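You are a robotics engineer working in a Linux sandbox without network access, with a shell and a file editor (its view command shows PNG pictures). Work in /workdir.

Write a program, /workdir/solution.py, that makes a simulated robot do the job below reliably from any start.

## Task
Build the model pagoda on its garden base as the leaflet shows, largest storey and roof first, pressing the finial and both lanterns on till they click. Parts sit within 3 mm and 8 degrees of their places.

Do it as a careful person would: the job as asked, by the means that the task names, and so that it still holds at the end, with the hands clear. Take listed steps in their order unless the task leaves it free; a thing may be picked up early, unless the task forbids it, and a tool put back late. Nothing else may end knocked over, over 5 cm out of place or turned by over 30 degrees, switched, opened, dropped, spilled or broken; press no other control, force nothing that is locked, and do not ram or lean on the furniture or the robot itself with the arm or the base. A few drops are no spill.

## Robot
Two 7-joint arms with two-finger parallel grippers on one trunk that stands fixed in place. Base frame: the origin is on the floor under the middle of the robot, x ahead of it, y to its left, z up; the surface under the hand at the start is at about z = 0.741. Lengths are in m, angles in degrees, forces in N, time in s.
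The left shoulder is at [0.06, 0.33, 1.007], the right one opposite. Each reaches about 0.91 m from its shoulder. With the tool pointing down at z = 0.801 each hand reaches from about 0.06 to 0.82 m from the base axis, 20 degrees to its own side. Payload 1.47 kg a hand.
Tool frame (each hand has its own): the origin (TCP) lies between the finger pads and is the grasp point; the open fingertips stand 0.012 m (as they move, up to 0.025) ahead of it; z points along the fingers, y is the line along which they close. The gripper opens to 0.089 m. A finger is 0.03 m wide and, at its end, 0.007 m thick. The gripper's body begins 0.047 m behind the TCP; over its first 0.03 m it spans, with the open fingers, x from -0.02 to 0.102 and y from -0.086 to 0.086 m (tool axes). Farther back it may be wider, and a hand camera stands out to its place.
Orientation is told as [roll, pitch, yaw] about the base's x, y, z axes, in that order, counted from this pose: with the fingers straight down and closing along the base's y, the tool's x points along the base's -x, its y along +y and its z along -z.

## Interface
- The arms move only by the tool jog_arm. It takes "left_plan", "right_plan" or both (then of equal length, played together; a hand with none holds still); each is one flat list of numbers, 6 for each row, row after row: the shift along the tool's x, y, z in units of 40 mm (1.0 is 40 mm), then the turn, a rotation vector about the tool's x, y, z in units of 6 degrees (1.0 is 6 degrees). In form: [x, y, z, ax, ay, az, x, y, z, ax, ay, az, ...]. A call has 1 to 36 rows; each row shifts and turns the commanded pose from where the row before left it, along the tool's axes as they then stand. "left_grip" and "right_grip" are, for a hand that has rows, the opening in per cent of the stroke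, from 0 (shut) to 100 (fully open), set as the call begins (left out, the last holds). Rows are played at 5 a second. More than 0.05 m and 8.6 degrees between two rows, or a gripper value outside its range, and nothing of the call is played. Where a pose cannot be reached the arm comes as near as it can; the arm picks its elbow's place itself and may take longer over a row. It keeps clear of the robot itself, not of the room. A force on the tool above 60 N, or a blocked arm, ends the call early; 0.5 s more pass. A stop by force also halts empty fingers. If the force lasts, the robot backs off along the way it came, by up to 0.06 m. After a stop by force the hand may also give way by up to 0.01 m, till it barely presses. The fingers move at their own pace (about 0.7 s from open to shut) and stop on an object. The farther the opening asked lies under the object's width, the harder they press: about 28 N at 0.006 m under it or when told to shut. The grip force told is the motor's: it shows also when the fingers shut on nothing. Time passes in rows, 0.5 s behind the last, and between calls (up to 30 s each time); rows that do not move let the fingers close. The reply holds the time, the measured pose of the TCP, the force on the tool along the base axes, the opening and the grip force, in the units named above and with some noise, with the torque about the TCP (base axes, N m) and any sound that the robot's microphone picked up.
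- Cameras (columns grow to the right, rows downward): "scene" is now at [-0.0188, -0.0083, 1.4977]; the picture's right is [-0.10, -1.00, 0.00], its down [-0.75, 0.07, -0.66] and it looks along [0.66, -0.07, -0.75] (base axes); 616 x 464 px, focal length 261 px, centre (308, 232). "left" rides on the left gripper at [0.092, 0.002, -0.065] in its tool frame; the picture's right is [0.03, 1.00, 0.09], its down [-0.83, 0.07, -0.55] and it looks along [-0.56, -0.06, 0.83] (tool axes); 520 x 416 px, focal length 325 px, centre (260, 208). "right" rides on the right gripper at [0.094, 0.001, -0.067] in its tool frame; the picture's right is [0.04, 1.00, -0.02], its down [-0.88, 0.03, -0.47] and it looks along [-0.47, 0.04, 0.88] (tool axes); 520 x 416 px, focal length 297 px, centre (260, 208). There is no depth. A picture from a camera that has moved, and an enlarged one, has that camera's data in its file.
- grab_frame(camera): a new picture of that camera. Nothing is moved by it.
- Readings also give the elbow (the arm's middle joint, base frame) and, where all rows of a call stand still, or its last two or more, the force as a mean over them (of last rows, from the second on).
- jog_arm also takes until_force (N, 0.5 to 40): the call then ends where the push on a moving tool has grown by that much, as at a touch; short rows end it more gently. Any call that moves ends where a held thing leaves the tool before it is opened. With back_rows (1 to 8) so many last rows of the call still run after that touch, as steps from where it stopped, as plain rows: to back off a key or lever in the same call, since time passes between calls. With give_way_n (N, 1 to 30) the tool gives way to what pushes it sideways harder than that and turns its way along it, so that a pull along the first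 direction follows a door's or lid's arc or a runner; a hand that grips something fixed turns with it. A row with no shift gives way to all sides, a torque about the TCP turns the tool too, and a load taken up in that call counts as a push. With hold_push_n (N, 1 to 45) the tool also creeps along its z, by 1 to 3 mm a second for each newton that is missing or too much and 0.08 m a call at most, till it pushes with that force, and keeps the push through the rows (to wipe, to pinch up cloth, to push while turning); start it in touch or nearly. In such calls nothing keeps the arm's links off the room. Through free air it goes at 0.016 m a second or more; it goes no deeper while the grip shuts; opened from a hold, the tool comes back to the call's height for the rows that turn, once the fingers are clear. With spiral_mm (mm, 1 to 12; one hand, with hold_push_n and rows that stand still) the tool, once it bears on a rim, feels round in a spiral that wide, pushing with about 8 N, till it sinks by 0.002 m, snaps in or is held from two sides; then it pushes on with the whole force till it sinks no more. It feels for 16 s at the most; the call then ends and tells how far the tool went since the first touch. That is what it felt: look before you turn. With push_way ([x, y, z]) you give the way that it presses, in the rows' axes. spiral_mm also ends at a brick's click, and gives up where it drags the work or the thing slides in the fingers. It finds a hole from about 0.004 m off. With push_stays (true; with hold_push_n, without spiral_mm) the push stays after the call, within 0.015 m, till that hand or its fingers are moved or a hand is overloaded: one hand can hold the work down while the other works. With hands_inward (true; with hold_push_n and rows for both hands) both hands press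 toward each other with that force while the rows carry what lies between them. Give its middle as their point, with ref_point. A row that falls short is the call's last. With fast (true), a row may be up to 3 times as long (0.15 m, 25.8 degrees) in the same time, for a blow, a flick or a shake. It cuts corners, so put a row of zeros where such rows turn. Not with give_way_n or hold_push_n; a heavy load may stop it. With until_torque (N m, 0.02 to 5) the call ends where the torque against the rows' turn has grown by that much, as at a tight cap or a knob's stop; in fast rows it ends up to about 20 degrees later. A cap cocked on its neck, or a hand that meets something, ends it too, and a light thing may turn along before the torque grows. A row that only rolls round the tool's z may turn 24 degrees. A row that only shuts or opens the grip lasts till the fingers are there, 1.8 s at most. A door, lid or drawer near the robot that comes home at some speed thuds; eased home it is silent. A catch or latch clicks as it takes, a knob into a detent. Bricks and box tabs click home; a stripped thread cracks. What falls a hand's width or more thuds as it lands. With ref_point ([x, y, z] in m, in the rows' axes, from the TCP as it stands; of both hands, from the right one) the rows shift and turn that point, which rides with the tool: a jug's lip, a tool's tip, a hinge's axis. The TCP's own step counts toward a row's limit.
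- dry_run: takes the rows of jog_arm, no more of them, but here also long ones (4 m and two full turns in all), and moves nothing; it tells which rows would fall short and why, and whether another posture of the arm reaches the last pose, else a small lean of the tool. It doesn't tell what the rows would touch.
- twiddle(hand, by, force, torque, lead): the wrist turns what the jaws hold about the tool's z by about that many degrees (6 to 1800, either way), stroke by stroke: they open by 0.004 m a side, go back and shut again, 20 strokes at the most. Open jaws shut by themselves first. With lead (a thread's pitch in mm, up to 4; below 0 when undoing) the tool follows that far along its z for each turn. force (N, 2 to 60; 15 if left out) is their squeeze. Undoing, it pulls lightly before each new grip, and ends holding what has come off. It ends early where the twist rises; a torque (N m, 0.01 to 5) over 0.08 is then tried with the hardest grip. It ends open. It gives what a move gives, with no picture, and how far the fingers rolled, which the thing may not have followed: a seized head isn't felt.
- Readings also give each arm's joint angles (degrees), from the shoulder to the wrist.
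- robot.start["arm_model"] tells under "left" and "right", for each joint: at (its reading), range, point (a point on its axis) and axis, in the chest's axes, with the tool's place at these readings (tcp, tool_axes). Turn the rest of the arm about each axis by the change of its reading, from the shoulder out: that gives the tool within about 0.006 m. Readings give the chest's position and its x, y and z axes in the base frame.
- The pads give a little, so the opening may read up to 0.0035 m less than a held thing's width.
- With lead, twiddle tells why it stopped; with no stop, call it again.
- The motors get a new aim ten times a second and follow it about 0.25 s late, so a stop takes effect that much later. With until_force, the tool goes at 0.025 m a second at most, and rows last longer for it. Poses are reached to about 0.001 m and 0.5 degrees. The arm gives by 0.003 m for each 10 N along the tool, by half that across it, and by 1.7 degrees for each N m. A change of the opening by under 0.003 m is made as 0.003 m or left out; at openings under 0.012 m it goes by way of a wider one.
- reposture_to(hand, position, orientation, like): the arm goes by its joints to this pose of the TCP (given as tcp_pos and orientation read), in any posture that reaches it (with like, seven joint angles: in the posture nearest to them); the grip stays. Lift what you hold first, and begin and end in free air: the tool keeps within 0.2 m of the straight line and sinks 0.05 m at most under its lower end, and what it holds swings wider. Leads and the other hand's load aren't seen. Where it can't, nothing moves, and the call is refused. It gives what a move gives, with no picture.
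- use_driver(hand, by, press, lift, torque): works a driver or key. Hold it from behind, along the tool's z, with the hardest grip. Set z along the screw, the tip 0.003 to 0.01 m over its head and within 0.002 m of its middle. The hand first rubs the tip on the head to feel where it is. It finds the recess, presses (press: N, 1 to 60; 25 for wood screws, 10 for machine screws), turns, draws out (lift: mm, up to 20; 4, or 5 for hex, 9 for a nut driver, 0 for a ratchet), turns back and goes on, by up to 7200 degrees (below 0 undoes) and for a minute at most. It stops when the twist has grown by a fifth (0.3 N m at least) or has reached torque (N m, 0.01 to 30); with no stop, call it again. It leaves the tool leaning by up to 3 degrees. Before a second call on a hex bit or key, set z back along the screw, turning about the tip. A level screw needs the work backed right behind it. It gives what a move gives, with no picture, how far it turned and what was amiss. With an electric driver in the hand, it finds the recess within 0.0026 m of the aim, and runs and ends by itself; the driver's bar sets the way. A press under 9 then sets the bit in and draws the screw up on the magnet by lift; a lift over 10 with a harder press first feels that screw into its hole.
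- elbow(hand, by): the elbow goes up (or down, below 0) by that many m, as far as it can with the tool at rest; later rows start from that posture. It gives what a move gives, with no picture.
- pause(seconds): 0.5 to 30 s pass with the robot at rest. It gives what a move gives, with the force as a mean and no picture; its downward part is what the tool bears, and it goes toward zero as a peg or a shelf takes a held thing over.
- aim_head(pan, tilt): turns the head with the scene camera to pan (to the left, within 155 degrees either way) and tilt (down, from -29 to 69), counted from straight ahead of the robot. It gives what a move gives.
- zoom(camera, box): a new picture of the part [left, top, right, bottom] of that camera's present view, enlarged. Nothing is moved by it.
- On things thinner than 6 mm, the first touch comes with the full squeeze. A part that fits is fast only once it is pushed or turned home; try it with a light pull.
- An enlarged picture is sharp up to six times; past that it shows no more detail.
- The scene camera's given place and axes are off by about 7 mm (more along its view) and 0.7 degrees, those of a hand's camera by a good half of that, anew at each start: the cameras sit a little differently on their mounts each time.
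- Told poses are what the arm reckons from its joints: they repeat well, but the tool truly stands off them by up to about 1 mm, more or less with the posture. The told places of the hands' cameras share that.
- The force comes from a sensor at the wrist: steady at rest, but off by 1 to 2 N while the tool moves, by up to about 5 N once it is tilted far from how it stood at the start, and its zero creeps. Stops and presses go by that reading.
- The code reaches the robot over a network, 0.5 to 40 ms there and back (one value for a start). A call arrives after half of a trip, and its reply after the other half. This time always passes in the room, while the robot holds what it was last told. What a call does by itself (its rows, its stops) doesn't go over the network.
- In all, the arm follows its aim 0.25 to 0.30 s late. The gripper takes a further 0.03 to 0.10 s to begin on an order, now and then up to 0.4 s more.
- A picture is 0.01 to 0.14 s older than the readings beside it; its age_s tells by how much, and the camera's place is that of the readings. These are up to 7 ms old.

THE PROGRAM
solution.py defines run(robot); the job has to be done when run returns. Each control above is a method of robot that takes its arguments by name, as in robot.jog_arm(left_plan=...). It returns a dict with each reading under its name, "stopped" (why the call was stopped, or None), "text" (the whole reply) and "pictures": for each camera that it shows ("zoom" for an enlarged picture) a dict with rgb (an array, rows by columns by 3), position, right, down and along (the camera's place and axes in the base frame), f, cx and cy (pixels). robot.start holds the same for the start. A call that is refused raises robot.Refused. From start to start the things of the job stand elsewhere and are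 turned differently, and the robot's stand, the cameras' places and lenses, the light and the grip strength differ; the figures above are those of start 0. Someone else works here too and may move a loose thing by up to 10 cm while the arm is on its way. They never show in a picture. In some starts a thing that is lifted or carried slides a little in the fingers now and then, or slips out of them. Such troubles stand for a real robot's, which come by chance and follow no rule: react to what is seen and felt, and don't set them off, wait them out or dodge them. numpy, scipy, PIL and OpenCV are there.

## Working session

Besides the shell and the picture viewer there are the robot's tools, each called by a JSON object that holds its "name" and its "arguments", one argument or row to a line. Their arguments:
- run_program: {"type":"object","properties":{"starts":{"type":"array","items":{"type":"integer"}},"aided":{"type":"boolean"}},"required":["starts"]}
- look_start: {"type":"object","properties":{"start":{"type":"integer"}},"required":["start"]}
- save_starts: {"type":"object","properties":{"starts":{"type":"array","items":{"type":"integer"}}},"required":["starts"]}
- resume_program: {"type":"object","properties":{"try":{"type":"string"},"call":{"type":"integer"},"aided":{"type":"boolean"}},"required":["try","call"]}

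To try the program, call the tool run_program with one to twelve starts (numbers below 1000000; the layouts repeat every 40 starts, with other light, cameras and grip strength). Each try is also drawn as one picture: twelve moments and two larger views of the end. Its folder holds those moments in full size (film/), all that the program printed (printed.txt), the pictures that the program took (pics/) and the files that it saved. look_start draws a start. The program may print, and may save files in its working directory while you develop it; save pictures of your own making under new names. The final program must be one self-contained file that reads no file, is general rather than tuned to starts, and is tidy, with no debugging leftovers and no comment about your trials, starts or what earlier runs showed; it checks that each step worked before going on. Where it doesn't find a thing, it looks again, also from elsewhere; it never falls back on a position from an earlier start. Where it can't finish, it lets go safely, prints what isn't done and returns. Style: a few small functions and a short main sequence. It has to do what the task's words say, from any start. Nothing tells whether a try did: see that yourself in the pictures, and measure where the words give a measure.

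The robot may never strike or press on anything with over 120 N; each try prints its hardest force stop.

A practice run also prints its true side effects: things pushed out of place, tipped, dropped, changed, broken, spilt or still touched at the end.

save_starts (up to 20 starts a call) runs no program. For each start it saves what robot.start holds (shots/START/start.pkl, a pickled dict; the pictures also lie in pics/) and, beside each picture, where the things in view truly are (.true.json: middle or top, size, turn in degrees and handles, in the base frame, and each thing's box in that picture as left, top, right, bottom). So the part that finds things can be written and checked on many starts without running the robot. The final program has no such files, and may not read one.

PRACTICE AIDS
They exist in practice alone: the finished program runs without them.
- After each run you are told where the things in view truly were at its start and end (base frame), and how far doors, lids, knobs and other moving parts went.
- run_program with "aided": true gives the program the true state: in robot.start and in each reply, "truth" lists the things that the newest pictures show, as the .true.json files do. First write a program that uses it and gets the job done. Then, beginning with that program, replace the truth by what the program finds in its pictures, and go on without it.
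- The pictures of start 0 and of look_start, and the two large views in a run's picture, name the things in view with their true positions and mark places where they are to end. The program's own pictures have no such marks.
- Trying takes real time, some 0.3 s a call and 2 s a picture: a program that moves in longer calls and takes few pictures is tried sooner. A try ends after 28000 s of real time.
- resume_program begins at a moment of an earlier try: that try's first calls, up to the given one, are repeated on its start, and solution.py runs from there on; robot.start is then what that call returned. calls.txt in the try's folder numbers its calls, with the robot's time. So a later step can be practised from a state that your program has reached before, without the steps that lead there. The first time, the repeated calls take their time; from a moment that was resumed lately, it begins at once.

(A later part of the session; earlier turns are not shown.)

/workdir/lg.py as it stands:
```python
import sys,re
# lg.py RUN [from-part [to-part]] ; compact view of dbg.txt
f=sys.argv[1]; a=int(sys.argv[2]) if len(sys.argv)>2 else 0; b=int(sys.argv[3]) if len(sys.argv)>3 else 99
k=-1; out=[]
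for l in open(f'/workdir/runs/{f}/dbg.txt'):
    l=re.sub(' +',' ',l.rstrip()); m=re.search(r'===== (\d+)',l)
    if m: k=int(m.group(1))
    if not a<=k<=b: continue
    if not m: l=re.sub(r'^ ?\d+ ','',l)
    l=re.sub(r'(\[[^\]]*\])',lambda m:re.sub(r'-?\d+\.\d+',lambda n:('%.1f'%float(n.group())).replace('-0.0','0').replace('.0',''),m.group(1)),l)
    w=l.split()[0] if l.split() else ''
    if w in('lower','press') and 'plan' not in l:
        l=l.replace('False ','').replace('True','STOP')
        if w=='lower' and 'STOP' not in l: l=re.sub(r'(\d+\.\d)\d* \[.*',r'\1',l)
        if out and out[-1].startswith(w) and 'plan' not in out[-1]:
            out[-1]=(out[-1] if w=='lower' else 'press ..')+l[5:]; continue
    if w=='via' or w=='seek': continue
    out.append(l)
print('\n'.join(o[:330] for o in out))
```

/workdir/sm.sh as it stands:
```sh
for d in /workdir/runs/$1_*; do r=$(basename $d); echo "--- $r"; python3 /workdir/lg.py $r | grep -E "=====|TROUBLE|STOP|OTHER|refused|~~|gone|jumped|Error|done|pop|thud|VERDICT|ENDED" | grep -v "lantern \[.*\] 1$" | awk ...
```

{"name": "run_program", "arguments": {
  "starts": [0,18,23,29,31,38,1,2,4,5,12,33],
  "aided": true
}}

```text
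start 0: the program ran to its end; ended at 1476 s after 1125 calls; force stops 0; side effects: none; picture: runs/039_start0/film.png
truly, at the start (base frame, m): pagoda storey middle [0.498, -0.298, 0.768], turned -157.0 degrees; pagoda roof middle [0.626, 0.167, 0.759], turned -92.0 degrees; pagoda storey middle [0.518, -0.208, 0.764], turned -113.0 degrees; pagoda roof middle [0.493, 0.228, 0.759], turned -138.0 degrees; pagoda storey middle [0.495, -0.496, 0.764], turned -69.0 degrees; pagoda roof middle [0.623, 0.055, 0.759], turned -3.0 degrees; pagoda storey middle [0.532, -0.354, 0.764], turned 94.0 degrees; pagoda roof middle [0.645, 0.291, 0.759], turned -1.0 degrees; pagoda storey middle [0.587, -0.233, 0.764], turned 33.0 degrees; pagoda roof middle [0.497, 0.105, 0.759], turned 92.0 degrees; heart pillar middle [0.645, -0.481, 0.88], turned -116.0 degrees; spire block middle [0.562, -0.281, 0.754], turned 86.0 degrees; ringed spire middle [0.564, -0.495, 0.768], turned -72.0 degrees; stone stair middle [0.642, -0.191, 0.755], turned -154.0 degrees; spire finial middle [0.664, -0.566, 0.747], turned 87.0 degrees; stone lantern middle [0.643, -0.306, 0.767], turned -148.0 degrees
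truly, at the end (base frame, m): pagoda roof middle [0.613, -0.094, 0.853], turned 180.0 degrees; pagoda roof middle [0.613, -0.094, 0.89], turned 0.0 degrees; pagoda roof middle [0.613, -0.094, 0.927], turned 0.0 degrees; pagoda storey middle [0.613, -0.094, 0.945], turned 0.0 degrees; pagoda roof middle [0.613, -0.094, 0.965], turned 90.0 degrees; spire block middle [0.613, -0.094, 0.972], turned 89.0 degrees; ringed spire middle [0.613, -0.094, 0.997], turned -44.0 degrees; spire finial middle [0.613, -0.093, 1.031], turned 117.0 degrees
truly, parts that move: wind-up radio crank turns from 0 (shut) to 360 (open) degrees: -0 at the start, -0 to -0 on the way, -0 at the end; calculator clear button slides from 0 (shut) to 2 (open) mm: -0 at the start, -0 to -0 on the way, -0 at the end; washers drawer slides from 0 (shut) to 95 (open) mm: 0 at the start, 0 to 0 on the way, 0 at the end; cells drawer slides from 0 (shut) to 95 (open) mm: -0 at the start, -0 to -0 on the way, -0 at the end

start 18: the program ran to its end; ended at 1521 s after 1046 calls; force stops 0; side effects: pg roof1 was dropped, not set down; picture: runs/039_start18/film.png
truly, at the start (base frame, m): pagoda storey middle [0.541, -0.128, 0.764], turned 42.0 degrees; pagoda roof middle [0.646, 0.357, 0.755], turned -165.0 degrees; pagoda storey middle [0.621, -0.359, 0.758], turned 43.0 degrees; pagoda roof middle [0.521, 0.299, 0.755], turned 4.0 degrees; pagoda storey middle [0.546, -0.057, 0.761], turned 173.0 degrees; pagoda roof middle [0.516, 0.424, 0.755], turned 169.0 degrees; pagoda storey middle [0.575, -0.184, 0.761], turned 65.0 degrees; pagoda roof middle [0.666, 0.246, 0.755], turned -75.0 degrees; pagoda storey middle [0.602, -0.058, 0.761], turned -86.0 degrees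; pagoda roof middle [0.656, 0.499, 0.755], turned -10.0 degrees; heart pillar middle [0.714, -0.27, 0.88], turned -54.0 degrees; spire block middle [0.635, -0.099, 0.75], turned -173.0 degrees; ringed spire middle [0.525, -0.231, 0.764], turned 46.0 degrees; stone stair middle [0.689, -0.151, 0.751], turned -152.0 degrees; spire finial middle [0.717, -0.242, 0.751], turned -41.0 degrees; stone lantern middle [0.697, -0.107, 0.763], turned -113.0 degrees
truly, at the end (base frame, m): pagoda storey middle [0.621, -0.359, 0.758], turned 43.0 degrees; pagoda roof middle [0.521, 0.299, 0.755], turned 4.0 degrees; pagoda roof middle [0.516, 0.424, 0.755], turned 169.0 degrees; pagoda storey middle [0.575, -0.184, 0.761], turned 65.0 degrees; pagoda roof middle [0.666, 0.246, 0.755], turned -75.0 degrees; pagoda roof middle [0.656, 0.499, 0.755], turned -10.0 degrees; ringed spire middle [0.525, -0.231, 0.764], turned 46.0 degrees
truly, parts that move: washers drawer slides from 0 (shut) to 95 (open) mm: 0 at the start, 0 to 0 on the way, 0 at the end; spares drawer slides from 0 (shut) to 95 (open) mm: 0 at the start, 0 to 0 on the way, 0 at the end

start 23: the program ran to its end; ended at 766 s after 428 calls; force stops 0; side effects: none; picture: runs/039_start23/film.png
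truly, at the start (base frame, m): pagoda storey middle [0.609, -0.175, 0.776], turned 5.0 degrees; pagoda roof middle [0.674, 0.301, 0.767], turned -169.0 degrees; pagoda storey middle [0.643, -0.395, 0.772], turned 2.0 degrees; pagoda roof middle [0.532, 0.347, 0.767], turned -130.0 degrees; pagoda storey middle [0.609, -0.109, 0.773], turned 89.0 degrees; pagoda roof middle [0.68, 0.164, 0.767], turned 7.0 degrees; pagoda storey middle [0.585, -0.236, 0.773], turned 88.0 degrees; pagoda roof middle [0.546, 0.222, 0.767], turned 174.0 degrees; pagoda storey middle [0.667, -0.092, 0.773], turned 132.0 degrees; pagoda roof middle [0.65, 0.447, 0.767], turned -21.0 degrees; heart pillar middle [0.768, -0.342, 0.888], turned -130.0 degrees; spire block middle [0.668, -0.144, 0.763], turned -8.0 degrees; ringed spire middle [0.773, -0.227, 0.776], turned -154.0 degrees; stone stair middle [0.797, -0.394, 0.756], turned -39.0 degrees; stone lantern middle [0.751, -0.152, 0.776], turned 104.0 degrees; stone lantern middle [0.73, -0.35, 0.767], turned 77.0 degrees
truly, at the end (base frame, m): pagoda storey middle [0.609, -0.175, 0.776], turned 5.0 degrees; pagoda roof middle [0.674, 0.301, 0.767], turned -169.0 degrees; pagoda storey middle [0.609, -0.109, 0.773], turned 89.0 degrees; pagoda roof middle [0.68, 0.164, 0.767], turned 7.0 degrees; pagoda storey middle [0.667, -0.092, 0.773], turned 132.0 degrees; spire block middle [0.669, -0.144, 0.763], turned -8.0 degrees; stone lantern middle [0.602, 0.078, 0.789], turned 116.0 degrees; stone lantern middle [0.613, -0.017, 0.789], turned -43.0 degrees

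start 29: the program ran to its end; ended at 1449 s after 1222 calls; force stops 0; side effects: none; picture: runs/039_start29/film.png
truly, at the start (base frame, m): pagoda storey middle [0.515, -0.11, 0.759], turned -92.0 degrees; pagoda roof middle [0.644, 0.345, 0.749], turned 88.0 degrees; pagoda storey middle [0.512, -0.286, 0.755], turned -173.0 degrees; pagoda roof middle [0.651, 0.223, 0.749], turned -89.0 degrees; pagoda storey middle [0.513, -0.046, 0.755], turned -173.0 degrees; pagoda roof middle [0.516, 0.262, 0.749], turned 86.0 degrees; pagoda storey middle [0.521, -0.213, 0.755], turned -136.0 degrees; pagoda roof middle [0.518, 0.415, 0.749], turned -80.0 degrees; pagoda storey middle [0.591, -0.022, 0.755], turned 41.0 degrees; pagoda roof middle [0.648, 0.47, 0.749], turned -20.0 degrees; heart pillar middle [0.676, -0.304, 0.872], turned 170.0 degrees; spire block middle [0.58, -0.115, 0.745], turned -133.0 degrees; ringed spire middle [0.455, -0.265, 0.739], turned 86.0 degrees; stone stair middle [0.694, -0.197, 0.746], turned -75.0 degrees; spire finial middle [0.644, -0.336, 0.746], turned -101.0 degrees; stone lantern middle [0.661, -0.153, 0.758], turned 86.0 degrees
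truly, at the end (base frame, m): pagoda roof middle [0.629, 0.087, 0.807], turned 91.0 degrees; pagoda roof middle [0.63, 0.087, 0.845], turned -89.0 degrees; pagoda roof middle [0.63, 0.086, 0.883], turned 91.0 degrees; pagoda roof middle [0.63, 0.086, 0.92], turned -89.0 degrees; pagoda storey middle [0.63, 0.087, 0.938], turned 1.0 degrees; pagoda roof middle [0.63, 0.087, 0.958], turned 1.0 degrees; spire block middle [0.63, 0.087, 0.965], turned -89.0 degrees; ringed spire middle [0.63, 0.088, 0.991], turned -51.0 degrees; spire finial middle [0.63, 0.087, 1.024], turned 145.0 degrees; folded glasses middle [0.561, -0.548, 0.752], turned -14.0 degrees
truly, parts that move: cells drawer slides from 0 (shut) to 95 (open) mm: -0 at the start, -0 to -0 on the way, -0 at the end; fuses drawer slides from 0 (shut) to 95 (open) mm: 0 at the start, 0 to 0 on the way, 0 at the end; corks drawer slides from 0 (shut) to 95 (open) mm: 0 at the start, 0 to 0 on the way, 0 at the end; calculator equals button slides from 0 (shut) to 2 (open) mm: -0 at the start, -0 to -0 on the way, -0 at the end; washers drawer slides from 0 (shut) to 95 (open) mm: 0 at the start, 0 to 0 on the way, 0 at the end; spares drawer slides from 0 (shut) to 95 (open) mm: 0 at the start, 0 to 0 on the way, 0 at the end; coins drawer slides from 0 (shut) to 95 (open) mm: 0 at the start, 0 to 0 on the way, 0 at the end; calculator three button slides from 0 (shut) to 2 (open) mm: -0 at the start, -0 to -0 on the way, -0 at the end

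start 31: the program ran to its end; ended at 2357 s after 1895 calls; force stops 0; side effects: pg jewel on the floor; picture: runs/039_start31/film.png
truly, at the start (base frame, m): pagoda storey middle [0.571, -0.233, 0.762], turned 93.0 degrees; pagoda roof middle [0.648, 0.267, 0.752], turned 98.0 degrees; pagoda storey middle [0.59, -0.386, 0.758], turned -137.0 degrees; pagoda roof middle [0.506, 0.308, 0.752], turned -21.0 degrees; pagoda storey middle [0.561, -0.124, 0.758], turned -172.0 degrees; pagoda roof middle [0.682, 0.153, 0.752], turned 86.0 degrees; pagoda storey middle [0.592, -0.314, 0.758], turned 102.0 degrees; pagoda roof middle [0.658, 0.41, 0.752], turned 100.0 degrees; pagoda storey middle [0.69, -0.119, 0.758], turned -175.0 degrees; pagoda roof middle [0.514, 0.163, 0.752], turned 155.0 degrees; heart pillar middle [0.757, -0.393, 0.877], turned 159.0 degrees; spire block middle [0.65, -0.237, 0.748], turned -30.0 degrees; ringed spire middle [0.697, -0.423, 0.762], turned 47.0 degrees; stone stair middle [0.681, -0.374, 0.749], turned 110.0 degrees; stone lantern middle [0.736, -0.212, 0.761], turned -111.0 degrees; stone lantern middle [0.798, -0.308, 0.748], turned -53.0 degrees
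truly, at the end (base frame, m): wind-up radio crank middle [0.627, 0.516, 0.833], turned to -0.0 degrees (shut 0.0, open 360.0); bunch of keys middle [0.503, 0.526, 0.737], turned 34.0 degrees; wind-up radio mode switch middle [0.593, 0.529, 0.765], slid to 0.0 (shut 0.0, open 0.016)
truly, parts that move: calculator equals button slides from 0 (shut) to 2 (open) mm: -0 at the start, -0 to -0 on the way, -0 at the end; wind-up radio crank turns from 0 (shut) to 360 (open) degrees: -0 at the start, -0 to -0 on the way, -0 at the end; calculator clear button slides from 0 (shut) to 2 (open) mm: -0 at the start, -0 to -0 on the way, -0 at the end; calculator zero button slides from 0 (shut) to 2 (open) mm: -0 at the start, -0 to -0 on the way, -0 at the end; calculator plus button slides from 0 (shut) to 2 (open) mm: -0 at the start, -0 to -0 on the way, -0 at the end; right pencil drawer slides from 0 (shut) to 300 (open) mm: 0 at the start, 0 to 0 on the way, 0 at the end; top desk drawer slides from 0 (shut) to 364 (open) mm: 0 at the start, 0 to 0 on the way, 0 at the end; calculator minus button slides from 0 (shut) to 2 (open) mm: -0 at the start, -0 to -0 on the way, -0 at the end

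start 38: the program ran to its end; ended at 1374 s after 1119 calls; force stops 0; side effects: none; picture: runs/039_start38/film.png
truly, at the start (base frame, m): pagoda storey middle [0.499, -0.217, 0.766], turned 30.0 degrees; pagoda roof middle [0.489, 0.313, 0.757], turned 94.0 degrees; pagoda storey middle [0.498, -0.121, 0.762], turned 90.0 degrees; pagoda roof middle [0.487, 0.191, 0.757], turned -84.0 degrees; pagoda storey middle [0.569, -0.363, 0.762], turned -150.0 degrees; pagoda roof middle [0.606, 0.244, 0.757], turned -165.0 degrees; pagoda storey middle [0.487, -0.286, 0.762], turned 1.0 degrees; pagoda roof middle [0.611, 0.143, 0.757], turned 114.0 degrees; pagoda storey middle [0.566, -0.136, 0.762], turned -29.0 degrees; pagoda roof middle [0.63, 0.406, 0.757], turned -48.0 degrees; heart pillar middle [0.664, -0.375, 0.877], turned -34.0 degrees; spire block middle [0.59, -0.177, 0.752], turned -29.0 degrees; ringed spire middle [0.427, -0.099, 0.746], turned -83.0 degrees; stone stair middle [0.64, -0.104, 0.753], turned 51.0 degrees; spire finial middle [0.629, -0.398, 0.753], turned -118.0 degrees; stone lantern middle [0.637, -0.205, 0.765], turned -34.0 degrees
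truly, at the end (base frame, m): pagoda roof middle [0.604, 0.003, 0.813], turned 94.0 degrees; pagoda roof middle [0.605, 0.004, 0.85], turned -86.0 degrees; pagoda roof middle [0.605, 0.004, 0.886], turned -176.0 degrees; pagoda roof middle [0.605, 0.004, 0.923], turned 94.0 degrees; pagoda storey middle [0.605, 0.004, 0.94], turned 4.0 degrees; pagoda roof middle [0.606, 0.004, 0.96], turned -86.0 degrees; spire block middle [0.605, 0.004, 0.967], turned 4.0 degrees; ringed spire middle [0.605, 0.005, 0.991], turned 162.0 degrees; spire finial middle [0.605, 0.005, 1.024], turned -121.0 degrees; stone lantern middle [0.52, 0.046, 0.778], turned 162.0 degrees; washers drawer middle [0.606, -0.701, 1.083], slid to 0.0 (shut 0.0, open 0.095); cells drawer middle [0.606, -0.701, 1.142], slid to 0.0 (shut 0.0, open 0.095); spares drawer middle [0.606, -0.701, 1.024], slid to 0.0 (shut 0.0, open 0.095)
truly, parts that move: wind-up radio crank turns from 0 (shut) to 360 (open) degrees: -0 at the start, -0 to -0 on the way, -0 at the end; washers drawer slides from 0 (shut) to 95 (open) mm: 0 at the start, 0 to 0 on the way, 0 at the end; cells drawer slides from 0 (shut) to 95 (open) mm: 0 at the start, 0 to 0 on the way, 0 at the end; spares drawer slides from 0 (shut) to 95 (open) mm: 0 at the start, 0 to 0 on the way, 0 at the end

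start 1: the program ran to its end; ended at 1751 s after 1367 calls; force stops 0; side effects: none; picture: runs/039_start1/film.png
truly, at the start (base frame, m): pagoda storey middle [0.537, -0.189, 0.76], turned -14.0 degrees; pagoda roof middle [0.605, 0.286, 0.751], turned -174.0 degrees; pagoda storey middle [0.51, -0.099, 0.757], turned 17.0 degrees; pagoda roof middle [0.488, 0.304, 0.751], turned -179.0 degrees; pagoda storey middle [0.534, -0.346, 0.757], turned 62.0 degrees; pagoda roof middle [0.615, 0.159, 0.751], turned 89.0 degrees; pagoda storey middle [0.546, -0.257, 0.757], turned -166.0 degrees; pagoda roof middle [0.463, 0.193, 0.751], turned 41.0 degrees; pagoda storey middle [0.581, -0.087, 0.757], turned 9.0 degrees; pagoda roof middle [0.647, 0.469, 0.748], turned 25.0 degrees; heart pillar middle [0.686, -0.352, 0.87], turned 159.0 degrees; spire block middle [0.612, -0.172, 0.747], turned 149.0 degrees; ringed spire middle [0.659, -0.275, 0.76], turned 29.0 degrees; stone stair middle [0.683, -0.121, 0.748], turned -169.0 degrees; spire finial middle [0.686, -0.415, 0.74], turned -112.0 degrees; stone lantern middle [0.662, -0.21, 0.76], turned -36.0 degrees
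truly, at the end (base frame, m): pagoda roof middle [0.618, 0.022, 0.807], turned -175.0 degrees; pagoda roof middle [0.618, 0.022, 0.844], turned -175.0 degrees; pagoda roof middle [0.62, 0.021, 0.88], turned 95.0 degrees; pagoda roof middle [0.62, 0.021, 0.916], turned 5.0 degrees; pagoda storey middle [0.62, 0.021, 0.933], turned 95.0 degrees; pagoda roof middle [0.619, 0.021, 0.953], turned 5.0 degrees; spire block middle [0.62, 0.021, 0.96], turned -175.0 degrees; ringed spire middle [0.621, 0.02, 0.984], turned 57.0 degrees; spire finial middle [0.621, 0.02, 1.017], turned -155.0 degrees; stone lantern middle [0.534, 0.062, 0.773], turned -80.0 degrees; washers drawer middle [0.634, -0.683, 1.078], slid to 0.0 (shut 0.0, open 0.095); cells drawer middle [0.634, -0.683, 1.137], slid to 0.0 (shut 0.0, open 0.095); spares drawer middle [0.634, -0.683, 1.019], slid to 0.0 (shut 0.0, open 0.095)
truly, parts that move: washers drawer slides from 0 (shut) to 95 (open) mm: 0 at the start, 0 to 0 on the way, 0 at the end; right pencil drawer slides from 0 (shut) to 300 (open) mm: 0 at the start, 0 to 0 on the way, 0 at the end; left pencil drawer slides from 0 (shut) to 300 (open) mm: 37.5 at the start, 37.5 to 37.5 on the way, 37.5 at the end; top desk drawer slides from 0 (shut) to 364 (open) mm: 0 at the start, 0 to 0 on the way, 0 at the end; calculator zero button slides from 0 (shut) to 2 (open) mm: -0 at the start, -0 to -0 on the way, -0 at the end; calculator equals button slides from 0 (shut) to 2 (open) mm: -0 at the start, -0 to -0 on the way, -0 at the end; calculator clear button slides from 0 (shut) to 2 (open) mm: -0 at the start, -0 to -0 on the way, -0 at the end; wind-up radio crank turns from 0 (shut) to 360 (open) degrees: -0 at the start, -0 to -0 on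 the way, -0 at the end

start 2: the program ran to its end; ended at 1957 s after 1597 calls; force stops 0; side effects: none; picture: runs/039_start2/film.png
truly, at the start (base frame, m): pagoda storey middle [0.591, -0.101, 0.769], turned -170.0 degrees; pagoda roof middle [0.661, 0.378, 0.759], turned 97.0 degrees; pagoda storey middle [0.6, -0.268, 0.765], turned -175.0 degrees; pagoda roof middle [0.526, 0.426, 0.759], turned 146.0 degrees; pagoda storey middle [0.601, -0.016, 0.765], turned 8.0 degrees; pagoda roof middle [0.685, 0.245, 0.759], turned -86.0 degrees; pagoda storey middle [0.619, -0.191, 0.765], turned -75.0 degrees; pagoda roof middle [0.552, 0.282, 0.759], turned 11.0 degrees; pagoda storey middle [0.678, -0.029, 0.765], turned 161.0 degrees; pagoda roof middle [0.683, 0.533, 0.759], turned 86.0 degrees; heart pillar middle [0.766, -0.291, 0.884], turned -29.0 degrees; spire block middle [0.656, -0.108, 0.755], turned -131.0 degrees; ringed spire middle [0.763, -0.23, 0.769], turned -52.0 degrees; stone stair middle [0.675, -0.167, 0.756], turned -26.0 degrees; spire finial middle [0.802, -0.368, 0.748], turned 88.0 degrees; stone lantern middle [0.77, -0.111, 0.759], turned -44.0 degrees
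truly, at the end (base frame, m): 
truly, parts that move: washers drawer slides from 0 (shut) to 95 (open) mm: 0 at the start, 0 to 0 on the way, 0 at the end; cells drawer slides from 0 (shut) to 95 (open) mm: 0 at the start, 0 to 0 on the way, 0 at the end; spares drawer slides from 0 (shut) to 95 (open) mm: 0 at the start, 0 to 0 on the way, 0 at the end; calculator plus button slides from 0 (shut) to 2 (open) mm: -0 at the start, -0 to -0 on the way, -0 at the end; calculator two button slides from 0 (shut) to 2 (open) mm: -0 at the start, -0 to -0 on the way, -0 at the end; calculator divide button slides from 0 (shut) to 2 (open) mm: -0 at the start, -0 to -0 on the way, -0 at the end; coins drawer slides from 0 (shut) to 95 (open) mm: 0 at the start, 0 to 0 on the way, 0 at the end; calculator equals button slides from 0 (shut) to 2 (open) mm: -0 at the start, -0 to -0 on the way, -0 at the end

start 4: the program ran to its end; ended at 1420 s after 1102 calls; force stops 0; side effects: none; picture: runs/039_start4/film.png
truly, at the start (base frame, m): pagoda storey middle [0.567, -0.214, 0.767], turned -166.0 degrees; pagoda roof middle [0.706, 0.127, 0.758], turned 92.0 degrees; pagoda storey middle [0.563, -0.123, 0.764], turned -14.0 degrees; pagoda roof middle [0.702, 0.255, 0.758], turned -88.0 degrees; pagoda storey middle [0.584, -0.39, 0.764], turned 150.0 degrees; pagoda roof middle [0.577, 0.299, 0.758], turned 84.0 degrees; pagoda storey middle [0.581, -0.315, 0.764], turned -22.0 degrees; pagoda roof middle [0.737, 0.358, 0.759], turned -105.0 degrees; pagoda storey middle [0.652, -0.15, 0.764], turned 153.0 degrees; pagoda roof middle [0.571, 0.171, 0.758], turned -124.0 degrees; heart pillar middle [0.731, -0.398, 0.88], turned -140.0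 degrees; spire block middle [0.649, -0.202, 0.754], turned -65.0 degrees; ringed spire middle [0.675, -0.377, 0.767], turned -31.0 degrees; stone stair middle [0.757, -0.235, 0.755], turned -78.0 degrees; spire finial middle [0.757, -0.382, 0.755], turned 17.0 degrees; stone lantern middle [0.714, -0.214, 0.767], turned 173.0 degrees
truly, at the end (base frame, m): pagoda roof middle [0.685, -0.008, 0.853], turned -89.0 degrees; pagoda roof middle [0.685, -0.008, 0.89], turned 91.0 degrees; pagoda storey middle [0.685, -0.008, 0.908], turned 1.0 degrees; pagoda roof middle [0.685, -0.008, 0.928], turned -89.0 degrees; pagoda storey middle [0.685, -0.008, 0.945], turned -179.0 degrees; pagoda roof middle [0.684, -0.007, 0.965], turned -178.0 degrees; spire block middle [0.684, -0.008, 0.972], turned -89.0 degrees; ringed spire middle [0.685, -0.008, 0.997], turned -9.0 degrees; spire finial middle [0.685, -0.008, 1.031], turned -142.0 degrees
truly, parts that move: washers drawer slides from 0 (shut) to 95 (open) mm: 0 at the start, 0 to 0 on the way, 0 at the end; cells drawer slides from 0 (shut) to 95 (open) mm: 0 at the start, 0 to 0 on the way, 0 at the end

start 5: the program ran to its end; ended at 1334 s after 1075 calls; force stops 0; side effects: none; picture: runs/039_start5/film.png
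truly, at the start (base frame, m): pagoda storey middle [0.555, -0.25, 0.772], turned -68.0 degrees; pagoda roof middle [0.542, 0.405, 0.763], turned 107.0 degrees; pagoda storey middle [0.52, -0.043, 0.769], turned 100.0 degrees; pagoda roof middle [0.649, 0.244, 0.763], turned 71.0 degrees; pagoda storey middle [0.527, -0.1, 0.769], turned 96.0 degrees; pagoda roof middle [0.66, 0.357, 0.763], turned -13.0 degrees; pagoda storey middle [0.52, -0.184, 0.769], turned -47.0 degrees; pagoda roof middle [0.522, 0.267, 0.763], turned -180.0 degrees; pagoda storey middle [0.585, -0.027, 0.769], turned 109.0 degrees; pagoda roof middle [0.634, 0.481, 0.763], turned 155.0 degrees; heart pillar middle [0.678, -0.284, 0.883], turned -77.0 degrees; spire block middle [0.583, -0.084, 0.759], turned -144.0 degrees; ringed spire middle [0.491, -0.195, 0.772], turned -172.0 degrees; stone stair middle [0.692, -0.163, 0.76], turned 172.0 degrees; spire finial middle [0.635, -0.297, 0.76], turned -52.0 degrees; stone lantern middle [0.681, -0.099, 0.772], turned 115.0 degrees
truly, at the end (base frame, m): pagoda roof middle [0.639, 0.096, 0.819], turned 91.0 degrees; pagoda roof middle [0.638, 0.096, 0.856], turned 91.0 degrees; pagoda roof middle [0.639, 0.096, 0.892], turned 1.0 degrees; pagoda roof middle [0.638, 0.096, 0.929], turned -179.0 degrees; pagoda storey middle [0.639, 0.096, 0.946], turned -179.0 degrees; pagoda roof middle [0.638, 0.096, 0.965], turned -179.0 degrees; spire block middle [0.638, 0.096, 0.972], turned -89.0 degrees; ringed spire middle [0.638, 0.096, 0.997], turned 173.0 degrees; spire finial middle [0.638, 0.096, 1.03], turned -158.0 degrees; stone lantern middle [0.558, 0.143, 0.785], turned 123.0 degrees; stone lantern middle [0.559, 0.049, 0.785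], turned 5.0 degrees
truly, parts that move: washers drawer slides from 0 (shut) to 95 (open) mm: 0 at the start, 0 to 0 on the way, 0 at the end; cells drawer slides from 0 (shut) to 95 (open) mm: 0 at the start, 0 to 0 on the way, 0 at the end; spares drawer slides from 0 (shut) to 95 (open) mm: 0 at the start, 0 to 0 on the way, 0 at the end; fuses drawer slides from 0 (shut) to 95 (open) mm: 0 at the start, 0 to 0 on the way, 0 at the end; coins drawer slides from 0 (shut) to 95 (open) mm: 0 at the start, 0 to 0 on the way, 0 at the end

start 12: the program ran to its end; ended at 1558 s after 1244 calls; force stops 0; side effects: none; picture: runs/039_start12/film.png
truly, at the start (base frame, m): pagoda storey middle [0.524, -0.292, 0.765], turned 0.0 degrees; pagoda roof middle [0.697, 0.147, 0.755], turned 81.0 degrees; pagoda storey middle [0.499, -0.47, 0.761], turned 73.0 degrees; pagoda roof middle [0.592, 0.225, 0.755], turned -2.0 degrees; pagoda storey middle [0.522, -0.224, 0.761], turned 102.0 degrees; pagoda roof middle [0.575, 0.087, 0.755], turned -92.0 degrees; pagoda storey middle [0.502, -0.376, 0.761], turned 74.0 degrees; pagoda roof middle [0.688, 0.018, 0.755], turned 130.0 degrees; pagoda storey middle [0.597, -0.236, 0.761], turned 80.0 degrees; pagoda roof middle [0.714, 0.273, 0.755], turned 107.0 degrees; heart pillar middle [0.625, -0.525, 0.878], turned -50.0 degrees; spire block middle [0.617, -0.298, 0.751], turned -156.0 degrees; ringed spire middle [0.541, -0.531, 0.765], turned 53.0 degrees; stone stair middle [0.576, -0.477, 0.752], turned 40.0 degrees; spire finial middle [0.712, -0.526, 0.744], turned -2.0 degrees; stone lantern middle [0.658, -0.346, 0.764], turned 108.0 degrees
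truly, at the end (base frame, m): pagoda roof middle [0.66, -0.12, 0.851], turned -6.0 degrees; pagoda roof middle [0.66, -0.12, 0.888], turned -96.0 degrees; pagoda roof middle [0.659, -0.119, 0.926], turned 84.0 degrees; pagoda storey middle [0.66, -0.119, 0.943], turned 84.0 degrees; pagoda roof middle [0.66, -0.12, 0.963], turned 84.0 degrees; spire block middle [0.659, -0.12, 0.97], turned 174.0 degrees; ringed spire middle [0.66, -0.12, 0.995], turned 122.0 degrees; spire finial middle [0.66, -0.12, 1.029], turned -26.0 degrees
truly, parts that move: washers drawer slides from 0 (shut) to 95 (open) mm: 0 at the start, 0 to 0 on the way, 0 at the end; right pencil drawer slides from 0 (shut) to 300 (open) mm: 0 at the start, 0 to 0 on the way, 0 at the end; calculator plus button slides from 0 (shut) to 2 (open) mm: -0 at the start, -0 to -0 on the way, -0 at the end; calculator minus button slides from 0 (shut) to 2 (open) mm: -0 at the start, -0 to -0 on the way, -0 at the end; calculator equals button slides from 0 (shut) to 2 (open) mm: -0 at the start, -0 to -0 on the way, -0 at the end; calculator three button slides from 0 (shut) to 2 (open) mm: -0 at the start, -0 to -0 on the way, -0 at the end; wind-up radio crank turns from 0 (shut) to 360 (open) degrees: -0 at the start, -0 to -0 on the way, -0 at the end; calculator zero button slides from 0 (shut) to 2 (open) mm: -0 at the start, -0 to -0 on the way, -0 at the end

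start 33: the program ran to its end; ended at 1412 s after 1137 calls; force stops 0; side effects: none; picture: runs/039_start33/film.png
truly, at the start (base frame, m): pagoda storey middle [0.543, -0.163, 0.775], turned 114.0 degrees; pagoda roof middle [0.616, 0.294, 0.766], turned 106.0 degrees; pagoda storey middle [0.553, -0.337, 0.771], turned 111.0 degrees; pagoda roof middle [0.493, 0.346, 0.766], turned 7.0 degrees; pagoda storey middle [0.52, -0.084, 0.771], turned 68.0 degrees; pagoda roof middle [0.639, 0.18, 0.766], turned -172.0 degrees; pagoda storey middle [0.554, -0.249, 0.771], turned 3.0 degrees; pagoda roof middle [0.507, 0.226, 0.766], turned -54.0 degrees; pagoda storey middle [0.618, -0.093, 0.771], turned -155.0 degrees; pagoda roof middle [0.629, 0.436, 0.766], turned -16.0 degrees; heart pillar middle [0.705, -0.323, 0.884], turned -150.0 degrees; spire block middle [0.6, -0.163, 0.761], turned -171.0 degrees; ringed spire middle [0.719, -0.181, 0.774], turned -103.0 degrees; stone stair middle [0.64, -0.338, 0.762], turned 10.0 degrees; spire finial middle [0.717, -0.286, 0.762], turned -78.0 degrees; stone lantern middle [0.673, -0.157, 0.774], turned -49.0 degrees
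truly, at the end (base frame, m): pagoda roof middle [0.63, 0.048, 0.821], turned 96.0 degrees; pagoda roof middle [0.63, 0.048, 0.857], turned 7.0 degrees; pagoda roof middle [0.63, 0.048, 0.893], turned -173.0 degrees; pagoda roof middle [0.631, 0.047, 0.929], turned 7.0 degrees; pagoda storey middle [0.631, 0.048, 0.946], turned -83.0 degrees; pagoda roof middle [0.631, 0.048, 0.965], turned 7.0 degrees; spire block middle [0.631, 0.047, 0.972], turned -82.0 degrees; ringed spire middle [0.632, 0.047, 0.996], turned -74.0 degrees; spire finial middle [0.632, 0.048, 1.029], turned -136.0 degrees; stone lantern middle [0.546, 0.085, 0.787], turned -37.0 degrees; washers drawer middle [0.663, -0.657, 1.092], slid to 0.0 (shut 0.0, open 0.095); cells drawer middle [0.663, -0.657, 1.151], slid to 0.0 (shut 0.0, open 0.095); spares drawer middle [0.663, -0.657, 1.033], slid to 0.0 (shut 0.0, open 0.095)
truly, parts that move: wind-up radio crank turns from 0 (shut) to 360 (open) degrees: -0 at the start, -0 to -0 on the way, -0 at the end; washers drawer slides from 0 (shut) to 95 (open) mm: 0 at the start, 0 to 0 on the way, 0 at the end; cells drawer slides from 0 (shut) to 95 (open) mm: 0 at the start, 0 to 0 on the way, 0 at the end; spares drawer slides from 0 (shut) to 95 (open) mm: 0 at the start, 0 to 0 on the way, 0 at the end
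```

```bash
cd /workdir; grep -h leaflet runs/039_*/dbg.txt; N=16 W=130 sh sm.sh 039
```

```text
 238 leaflet <102.6 -229.5 -3.0 y-0.1 t0.0>
 229 leaflet <103.9 -228.7 -3.0 y-0.1 t0.0>
 194 leaflet <103.4 -229.1 -3.0 y0.0 t0.0>
 214 leaflet <101.2 -229.8 -3.0 y-0.1 t0.0>
 202 leaflet <103.3 -229.4 -3.0 y0.1 t0.0>
 222 leaflet <100.7 -249.8 -3.0 y0.1 t0.0>
 199 leaflet <104.3 -229.6 -3.0 y0.0 t0.0>
 266 leaflet <103.2 -229.3 -3.0 y-0.0 t0.0>
 288 leaflet <105.0 -228.9 -3.0 y-0.1 t0.0>
 271 leaflet <105.1 -229.7 -3.0 y-0.0 t0.0>
 206 leaflet <103.9 -228.9 -3.0 y-0.1 t0.0>
 274 leaflet <93.5 -234.9 -3.0 y-0.4 t0.0>
--- 039_start0
[0 left lantern] lower STOP [0.2 -0.1] 4.770 [0.5 0 0.2] [-0.3 0.2] 2.1
[5 storey 2] OTHER POSTURE [13.6 -7 2 157.1 -1.2 9.9 2.1] [38.6 2.3 -2.1 145.6 -31.4 40.6 43.1] [19.2 2.5 17.3 145.6 -32.5 41 43.9
[6 roof 2] jumped [0.6 0.6]
[10 roof 4] lower STOP [0.1 -0.6] 3.304 [-0.2 -0.4 0.3] STOP [0.4 0.4] 3.937 [-0.4 -0.1 0.8] [0 0.4] 0.2
[16 finial call] ~~ 1110 jog_arm spire finial [ 0. 1. -2.] 1
VERDICT [0.2 -0.9 0.1 0 0.6] worst [1 1.1 1.1 0 1] unseen [3]
done 1475.800 calls 1125 built 17
--- 039_start1
[0 left lantern] refused right <630.8 -161.3 877.9 y-35.0 t160.0> [-2.8 1.9 4.5 147.5 -7.1 -15.1 5.3] [6.6 19.4 8.3 113.6 14 30.5 
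[1 right lantern] lower STOP [-0.6 0.1] 4.568 [0.3 1 -0.2] [0.4 0.2] 1.4
[3 storey 1] gone storey 2
[12 roof 5] TROUBLE the fingers met something on their way to the roof 5
      3 TROUBLE the fingers met something on their way to the roof 5
TROUBLE there is no room to grip the roof 5
~~ 983 jog_arm pagoda roof [2. 0. 1.] 1
!! 985 reposture_to [[heard thud]] stopped (left hand): the held thing left the tool; the commanded pose is now the measured one
OTHER POSTURE [6 41.1 -11.6 84.8 -25.3 65.6 126.8] [0.3 -17.6 7.6 145.6 -16.2 12.8 31.2] [-0.7 0.9 7.7 127.5 -51.6 31 89]
TROUBLE the left arm did not get where it should: stopped (left hand): the held thing left the tool; the commanded pose is now the
[13 pillar call] ~~ 1169 jog_arm pagoda roof [ 1. -2. -1.] 1
lower STOP [1.8 1] 7.855 [-1.5 0.1 -0.1] [0.9 0.3] 2.3
[16 finial call] ~~ 1352 jog_arm pagoda roof [2. 0. 0.] spire block [2. 0. 0.] ringed spire [2. 0. 0.] spire finial [ 1. 1. -3.] 4
~~ 1353 jog_arm ringed spire [-2. 0. 0.] spire finial [0. 0. 2.] 2
~~ 1354 jog_arm pagoda roof [ 2. -2. 0.] pagoda roof [ 3. -2. 1.] pagoda storey [ 3. -2. 0.] pagoda roof [ 2. -2. 0.] 8
~~ 1355 jog_arm pagoda roof [-2. 1. 0.] spire block [-1. 2. 0.] spire finial [-2. 2. 0.] 3
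--- 039_start12
[2 stair call] lower STOP [-0.6 0.6] 4.029 [0.1 0.4 0.4] [-0.2 -0.5] 1.5
jumped [0.4 0.5]
[14 spire block] TROUBLE the fingers do not hold the spire block as they should
refused left <514.0 41.5 1004.8 y-6.4 t140.0> [-12.7 -32.1 -0.2 123.2 -0.2 89 -12.7] [34.4 -6.8 1.1 131.5 -44.9 26.1 64.9] repostu
OTHER POSTURE [-12.7 -32.1 -0.2 123.2 -0.2 89 -12.7] [34.4 -6.8 1.1 131.5 -44.9 26.1 64.9] [-9.7 -9.5 43.9 132.3 -33.1 22.5 56.6]
[16 finial call] VERDICT [0.8 -1.1 0.4 0 0.4] worst [1.2 1.4 1.1 0 0.4] unseen [3]
done 1557.500 calls 1244 built 17
--- 039_start18
[0 left lantern] ~~ 144 jog_arm heart pillar [-5. -2. 0.] 1
~~ 160 jog_arm heart pillar [2. 1. 0.] 1
[1 right lantern] gone pillar
TROUBLE the fingers do not hold the right lantern as they should
[2 stair call] lower STOP [1.4 0.3] 10.173 [0.1 -0.4 -0.9] [0.2 -0.3] 0.4
[4 roof 1] !! 577 reposture_to [[heard thud]] stopped (left hand): the held thing left the tool; the commanded pose is now the mea
~~ 578 reposture_to pagoda roof [-1. 0. -3.] 1
TROUBLE the fingers do not hold the roof 1 as they should
      6 TROUBLE the roof 1 is not to be found
ENDED the roof 1 is not to be found
VERDICT [0.1 0.1 1 0 0.6] worst [0.5 0.3 0.7 0 0.6] unseen [1 4 6 8 10 12 14 15 16]
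done 1520.900 calls 1046 built 4
--- 039_start2
[2 stair call] lower STOP [0.2 -0.1] 4.799 [0 -0.1 -0.4] STOP [0.6 0.2] 7.779 [-0.8 0 -0.6] STOP [0.3 -0.5] 4.928 [-0.1 -0.2 -0.6]
[13 pillar call] ~~ 912 jog_arm pagoda storey [-2. -1. 0.] pagoda storey [-2. -2. 0.] 2
~~ 913 jog_arm pagoda storey [1. 2. 0.] 1
lower STOP [1.4 -0.2] 8.972 [-0.1 0.1 0.1] STOP [0 0.7] 9.654 [-0.8 0.1 0.8]
~~ 916 jog_arm pagoda storey [2. 0. 0.] 1
~~ 917 jog_arm pagoda roof [ 1. 2. -1.] 1
lower STOP [-1.9 1.6] 9.908 [-0.2 -0.2 0.1] [0.5 -0.2] 1.8
[16 finial call] refused right <677.0 80.9 1111.4 y-114.4 t129.9> [28 38.3 -25 92.5 -11.5 13.5 37.1] [18.4 26.7 12.7 77.7 36.6 39.
OTHER POSTURE [28 38.3 -25 92.5 -11.5 13.5 37.1] [18.4 26.7 12.7 77.7 36.6 39.9 121.3] [30.8 26.2 -4.3 77.2 47.1 43.2 116.3]
~~ 1113 jog_arm spire finial [ 2. 1. -1.] 1
~~ 1123 jog_arm pagoda storey [ 2. 0. -1.] 1
~~ 1130 jog_arm spire block [2. 1. 0.] 1
~~ 1132 jog_arm spire block [-2. -1. 0.] 1
TROUBLE the finial does not click
~~ 1164 jog_arm spire finial [-1. -2. 0.] 1
~~ 1172 jog_arm spire finial [0. 2. 0.] 1
--- 039_start23
[0 left lantern] ~~ 194 jog_arm heart pillar [-1. 2. 0.] 1
[1 right lantern] lower STOP [-0.2 0.3] 1.346 [-0.4 -0.1 0]
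[2 stair call] TROUBLE there is no room to grip the stair
      6 TROUBLE there is no room to grip the stair
ENDED there is no room to grip the stair
VERDICT [0.3 0.5 0.2 0 0] worst [0.2 0.2 0 0 0] unseen [2 3 4 6 8 10 12 14 15 16]
done 765.900 calls 428 built 2
--- 039_start29
[3 storey 1] jumped [0.3 0.6]
[5 storey 2] gone ringed spire
gone ringed spire
[13 pillar call] ~~ 935 jog_arm pagoda storey [0. 2. 0.] 1
[14 spire block] TROUBLE the fingers do not hold the spire block as they should
[16 finial call] ~~ 1202 jog_arm spire finial [ 2. 1. -1.] 1
~~ 1203 jog_arm pagoda roof [-1. 2. -1.] 1
VERDICT [1.3 0.6 -0.5 0 -0.2] worst [1 1 1.3 0 0.2] unseen [3]
done 1448.800 calls 1222 built 17
--- 039_start31
[2 stair call] lower STOP [1.2 0.4] 10.183 [-1.3 -0.2 0.3] STOP [0.6 -0.1] 4.483 [-1.3 -0.2 -0.1] [0.2 0.6] 0.9
[13 pillar call] lower STOP [3.5 0.1] 203.443 [-1 -0.1 0.7] [-1.2 -0.8] 3.0
[16 finial call] lower STOP [0.6 -0.1] 7.768 [-1.7 -0.6 0.4] STOP [0 0.7] 7.696 [-1.4 -0.4 1.3] STOP [-0.9 -0.2] 7.224 [-1.5 -0.6 
~~ 1034 jog_arm ringed spire [0. 2. 0.] 1
lower STOP [-0.3 -0.1] 7.199 [-1.4 -0.3 1.7]
lower STOP [0.6 0.6] 7.490 [-1.6 -0.5 0.5] STOP [0.5 -0.1] 7.549 [-1.3 -0.6 0.4] STOP [0.8 0.2] 7.409 [-1.5 -0.4 1.7] STOP [-0.5 0
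lower STOP [2 0.8] 7.657 [-1.3 -0.7 1.8] STOP [1.6 -0.4] 7.719 [-1.4 -0.4 1.6] STOP [3.9 1.3] 7.534 [-1.3 -0.7 1.8] STOP [3.8 2.2]
~~ 1084 jog_arm pagoda storey [1. 2. 0.] 1
lower STOP [1.2 -0.3] 7.475 [-1.3 -0.8 2] STOP [1.6 -1.4] 7.579 [-1.3 -0.6 1.6] STOP [2.2 -0.4] 7.337 [-1.3 -0.7 1.8]
~~ 1090 jog_arm spire block [2. 1. 0.] 1
lower STOP [4 -0.5] 7.397 [-1.5 -0.9 1.7]
TROUBLE the finial does not go in
refused right <821.3 -176.6 980.5 y-65.6 t133.8> [-1.2 55.1 1.3 44 -0.4 78.9 -9.8] [-16.4 42.3 34.5 82.1 -2.4 19 73] reposture_to 
OTHER POSTURE [-1.2 55.1 1.3 44 -0.4 78.9 -9.8] [-16.4 42.3 34.5 82.1 -2.4 19 73] [4.6 37.5 7 80.4 35.2 22.9 49.5]
lower STOP [0 0] 7.564 [-0.9 -0.2 0.4] STOP [0.4 0.4] 7.690 [-0.9 -0.4 2.3] STOP [-0.5 0.9] 7.710 [-0.8 -0.5 1.9] STOP [-0.9 0.1] 
lower STOP [-1 1.2] 7.516 [-1 -0.1 0.3] STOP [1.2 -0.9] 7.827 [-0.8 -0.5 1.9] STOP [0.2 0.7] 7.528 [-0.8 -0.3 1.8]
--- 039_start33
[0 left lantern] lower STOP [-0.4 -0.5] 5.019 [-0.1 -0.1 0.1] [0 0.2] 1.9
[2 stair call] TROUBLE the fingers met something on their way to the stair
lower STOP [0.2 -0.9] 4.141 [-0.4 -0.3 0.6] [0.5 0.6] 1.2
[5 storey 2] OTHER POSTURE [31 -1.7 -2 156.5 -7 -34.7 3.3] [-8.9 -0.3 1.7 143.5 30.8 23.5 -63.5] [11.4 -0.3 -18.8 143.5 30.9 23.6 
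[13 pillar call] lower STOP [0.9 -0.3] 117.523 [-0.5 -0.3 0.5] [1.1 -0.6] 2.3
[16 finial call] ~~ 1124 jog_arm ringed spire [2. 0. 0.] spire finial [ 2. 1. -1.] 2
VERDICT [2.1 -0.2 -0.1 0 0.4] worst [1.5 1 1.4 0 1.4] unseen [3]
done 1411.500 calls 1137 built 17
--- 039_start38
[0 left lantern] TROUBLE the right arm did not get where it should: stopped (right hand): the held thing left the tool; the comman
lower STOP [-0.3 -0.4] 4.611 [-0.1 -0.2 -0.4] STOP [-0.1 0.3] 4.744 [-0.1 0.1 0.5] [0.3 -0.3] 1.1
[4 roof 1] lower STOP [-0.2 -0.1] 4.885 [-0.4 -0.3 -0.2] STOP [0.5 -0.3] 5.269 [-0.3 -0.2 -0.7] STOP [0.1 0.3] 4.482 [0 -0.4 -0.2]
[13 pillar call] lower STOP [-2.5 -0.5] 8.785 [0.2 -0.1 0.7] [-2 -0.6] 2.0
[16 finial call] ~~ 1104 jog_arm spire finial [ 0. 0. -2.] 1
VERDICT [1.4 0.4 -0.7 0 0.3] worst [1.9 1 1.4 0 0.3] unseen [3]
done 1374.500 calls 1119 built 17
--- 039_start4
[2 stair call] lower STOP [0.4 0.1] 2.935 [-0.6 0.1 -0.1] STOP [0.5 0.2] 4.206 [-0.6 0 -0.4] [0.6 0.1] 1.1
[16 finial call] VERDICT [0.2 -0.3 -0.1 0 -0.4] worst [1 1 0.8 0 1] unseen [3]
done 1420.100 calls 1102 built 17
--- 039_start5
[5 storey 2] TROUBLE the storey 2 is no longer where it was
[13 pillar call] ~~ 893 jog_arm pagoda storey [2. 0. 0.] 1
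~~ 894 jog_arm pagoda roof [-2. 0. 0.] 1
[15 ringed spire] OTHER POSTURE [0.5 -2.9 4 135.8 28 44.3 -92.6] [30 2.4 -0.9 138.7 -20.9 55.7 -2.1] [12.7 2.5 16.6 138.6 -21.9 56
[16 finial call] VERDICT [0.2 -1.2 -0.8 0 0.4] worst [0.8 0.9 0.8 0 1] unseen [3]
done 1334.300 calls 1075 built 17
```

```bash
cd /workdir && for s in 1 2 31; do tail -n 3 runs/039_start$s/dbg.txt | cut -c1-200; done; python3 lg.py 039_start2 16 | cut -c1-230 | grep -v "trial\|  plan\|via\|presence\|  base" | head -70
```

```text
3224   presence scene finial 0.378
3225 VERDICT [4.67 -3.02 -0.82 0.00 -3.49] worst [6.09 6.48 1.32 1.00 3.49] unseen [3]
3227 done 1750.700 calls 1367 built 17
4164 ENDED the finial is not to be found
4190 VERDICT [0.47 0.09 0.07 0.00 -0.12] worst [1.00 1.00 1.50 0.00 0.12] unseen [3 14]
4192 done 1957.300 calls 1597 built 16
4919 ENDED the finial is not to be found
4944 VERDICT [0.42 -1.24 -0.21 0.00 0.00] worst [1.06 1.89 1.18 0.00 0.00] unseen [3 14 16]
4946 done 2356.800 calls 1895 built 16
2414 ===== 16 finial call 1026 t 1286.200
inspect finial 0.573 <814.1 -371.8 748.6 y-14.0 t92.2>
plan finial 4.512 [inf 2.7] [1.1 1.7]
move finial right 4.512 tool <-23.5 -0.0 13.7 y180.0 t130.0> to <687.2 101.1 1025.8 y65.5 t0.0>
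hover 0.521 <814.0 -371.2 748.5 y-14.0 t92.2> <799.9 -368.0 805.0 y-13.8 t137.9>
down [-0.7 0.4 0.8 -1.4 -0.2 -2.2]
gripped 13.772 13.600 19.9000 [-0.3 0.7 0.6]
refused right <677.0 80.9 1111.4 y-114.4 t129.9> [28 38.3 -25 92.5 -11.5 13.5 37.1] [18.4 26.7 12.7 77.7 36.6 39.9 121.3] reposture_to was refused: it found no way there; nothing moved
OTHER POSTURE [28 38.3 -25 92.5 -11.5 13.5 37.1] [18.4 26.7 12.7 77.7 36.6 39.9 121.3] [30.8 26.2 -4.3 77.2 47.1 43.2 116.3]
watch 0.499 off [-0.4 1.4 24.9 0.5 0.2 -0.1] moved [0 1.8 -0.2 -0.2 0.2 0.3] support [0.2 0.3 0.4] tip [686.9 101 1033.8]
watch 0.481 off [-0.7 0 6.2 -2.9 2.7 0] moved [-1.8 0.7 -0.9 1.8 2.7 -2.3] support [0.1 0.1 0.3] tip [686.9 101 1033.8]
watch 0.471 off [-0.1 -0.4 5.4 0.8 0.1 0] moved [0.3 -0.2 0.1 -0.6 0 0.8] support [0.1 0.2 0.3] tip [686.9 101 1033.8]
lower [0.1 0.3] 2.9
watch 0.515 off [0 0.1 1.8 0.1 0 0] moved [0.2 -0.1 1.8 -0.2 -0.1 0] support [0.1 0.1 0.3] tip [686.9 101.1 1033.8]
press plan 1 [30 90 0] 0.297
hover 0.393 <687.9 101.1 1027.9 y65.5 t0.1> <676.2 94.9 1102.4 y11.5 t90.0>
down [-0.3 0.2 -0.1 -1.9 0 0.1]
press .. [0.3 0.6 4] [0 0.1 17]
~~ 1113 jog_arm spire finial [ 2. 1. -1.] 1
press .. [0 0.2 5.2] [-0.3 0.2 33.9]
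!! 1123 jog_arm [] stopped in row 1 (right hand): the arm was blocked (hand on something outside); the commanded pose is now the measured one
~~ 1123 jog_arm pagoda storey [ 2. 0. -1.] 1
press .. [0.6 0.6 5.3] [-0.2 -0.1 13.2]
~~ 1130 jog_arm spire block [2. 1. 0.] 1
press [-0.8 -0.4 5.5] [-0.1 0 14.2]
~~ 1132 jog_arm spire block [-2. -1. 0.] 1
TROUBLE the finial does not click
inspect finial 0.514 <687.9 101.1 1026.5 y3.7 t0.6>
base 0.445 [0.2 0.2 0 0 0 0]
press plan 1 [30 90 0] 0.297
hover 0.331 <688.2 101.1 1027.2 y3.7 t0.6> <677.0 94.6 1101.4 y61.2 t90.2>
down [0.6 0.4 -0.1 0 -3.2 -1.6]
press .. [0.1 -1.2 2.7] [-0.2 -0.1 3.3]
~~ 1164 jog_arm spire finial [-1. -2. 0.] 1
press .. [-0.4 0.7 3.9] [-0.1 -0.2 15.9]
~~ 1172 jog_arm spire finial [0. 2. 0.] 1
press .. [0.1 -0.1 5.3] [0 0.1 32.9]
!! 1182 jog_arm [] stopped in row 1 (right hand): the arm was blocked (hand on something outside); the commanded pose is now the measured one
~~ 1182 jog_arm spire finial [2. 0. 1.] 1
press .. [0.5 -0.3 4.9] [-0.4 -0.3 8.1]
~~ 1186 jog_arm spire block [2. 0. 0.] 1
press .. [0.3 -0.2 5.4] [-0.2 -0.2 15.1]
~~ 1190 jog_arm pagoda roof [2. 1. 0.] 1
press [-0.7 -0.1 5.4] [0 -0.1 16.4]
~~ 1192 jog_arm pagoda roof [-2. -1. 0.] spire block [-2. 0. 0.] spire finial [-2. -1. 0.] 3
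TROUBLE the finial does not click
inspect finial 0.511 <688.0 101.0 1026.6 y18.6 t0.7>
base 0.440 [0.2 0.2 0 0 0 0]
press plan 1 [30 90 0] 0.297
hover 0.422 <688.6 101.0 1027.0 y18.6 t0.7> <677.1 95.0 1101.4 y11.7 t90.0>
down [0.3 0.3 0.5 -1.6 -0.1 0.1]
press .. [0.1 -0.4 3.8] [-0.2 -0.1 27.1]
~~ 1238 jog_arm spire finial [ 2. 0. -1.] 1
press .. [0.4 0 4] [0 0 32]
~~ 1241 jog_arm pagoda roof [2. 1. 0.] spire block [2. 0. 0.] 2
press [-0.5 -0.4 4.3] [0.1 0.1 33.9]
!! 1242 jog_arm [] stopped in row 1 (right hand): the arm was blocked; the commanded pose is now the measured one
press [-0.5 -0.1 1] [-0.2 0 5]
~~ 1243 jog_arm pagoda roof [-2. -1. 0.] 1
press .. [0.4 0.2 1.8] [-0.4 0 18]
!! 1252 jog_arm [] stopped in row 9 (right hand): the held thing left the tool; the commanded pose is now the measured one
TROUBLE the finial does not click
inspect finial 0.525 <688.7 101.2 1026.4 y2.1 t0.7>
base 0.439 [0.3 0.2 0 0 0 0]
press plan 1 [30 90 0] 0.296
hover 0.359 <689.2 101.4 1027.0 y2.1 t0.7> <678.0 95.2 1100.9 y178.8 t89.9>
down [0.2 0.1 0.1 -1.6 -0.2 0.1]
press .. [-0.2 -0.8 2.4] [-0.1 -0.1 4.8]
~~ 1285 jog_arm spire finial [-2. 0. 0.] 1
press .. [0.3 -0.3 4.5] [-0.1 -0.1 27.2]
```

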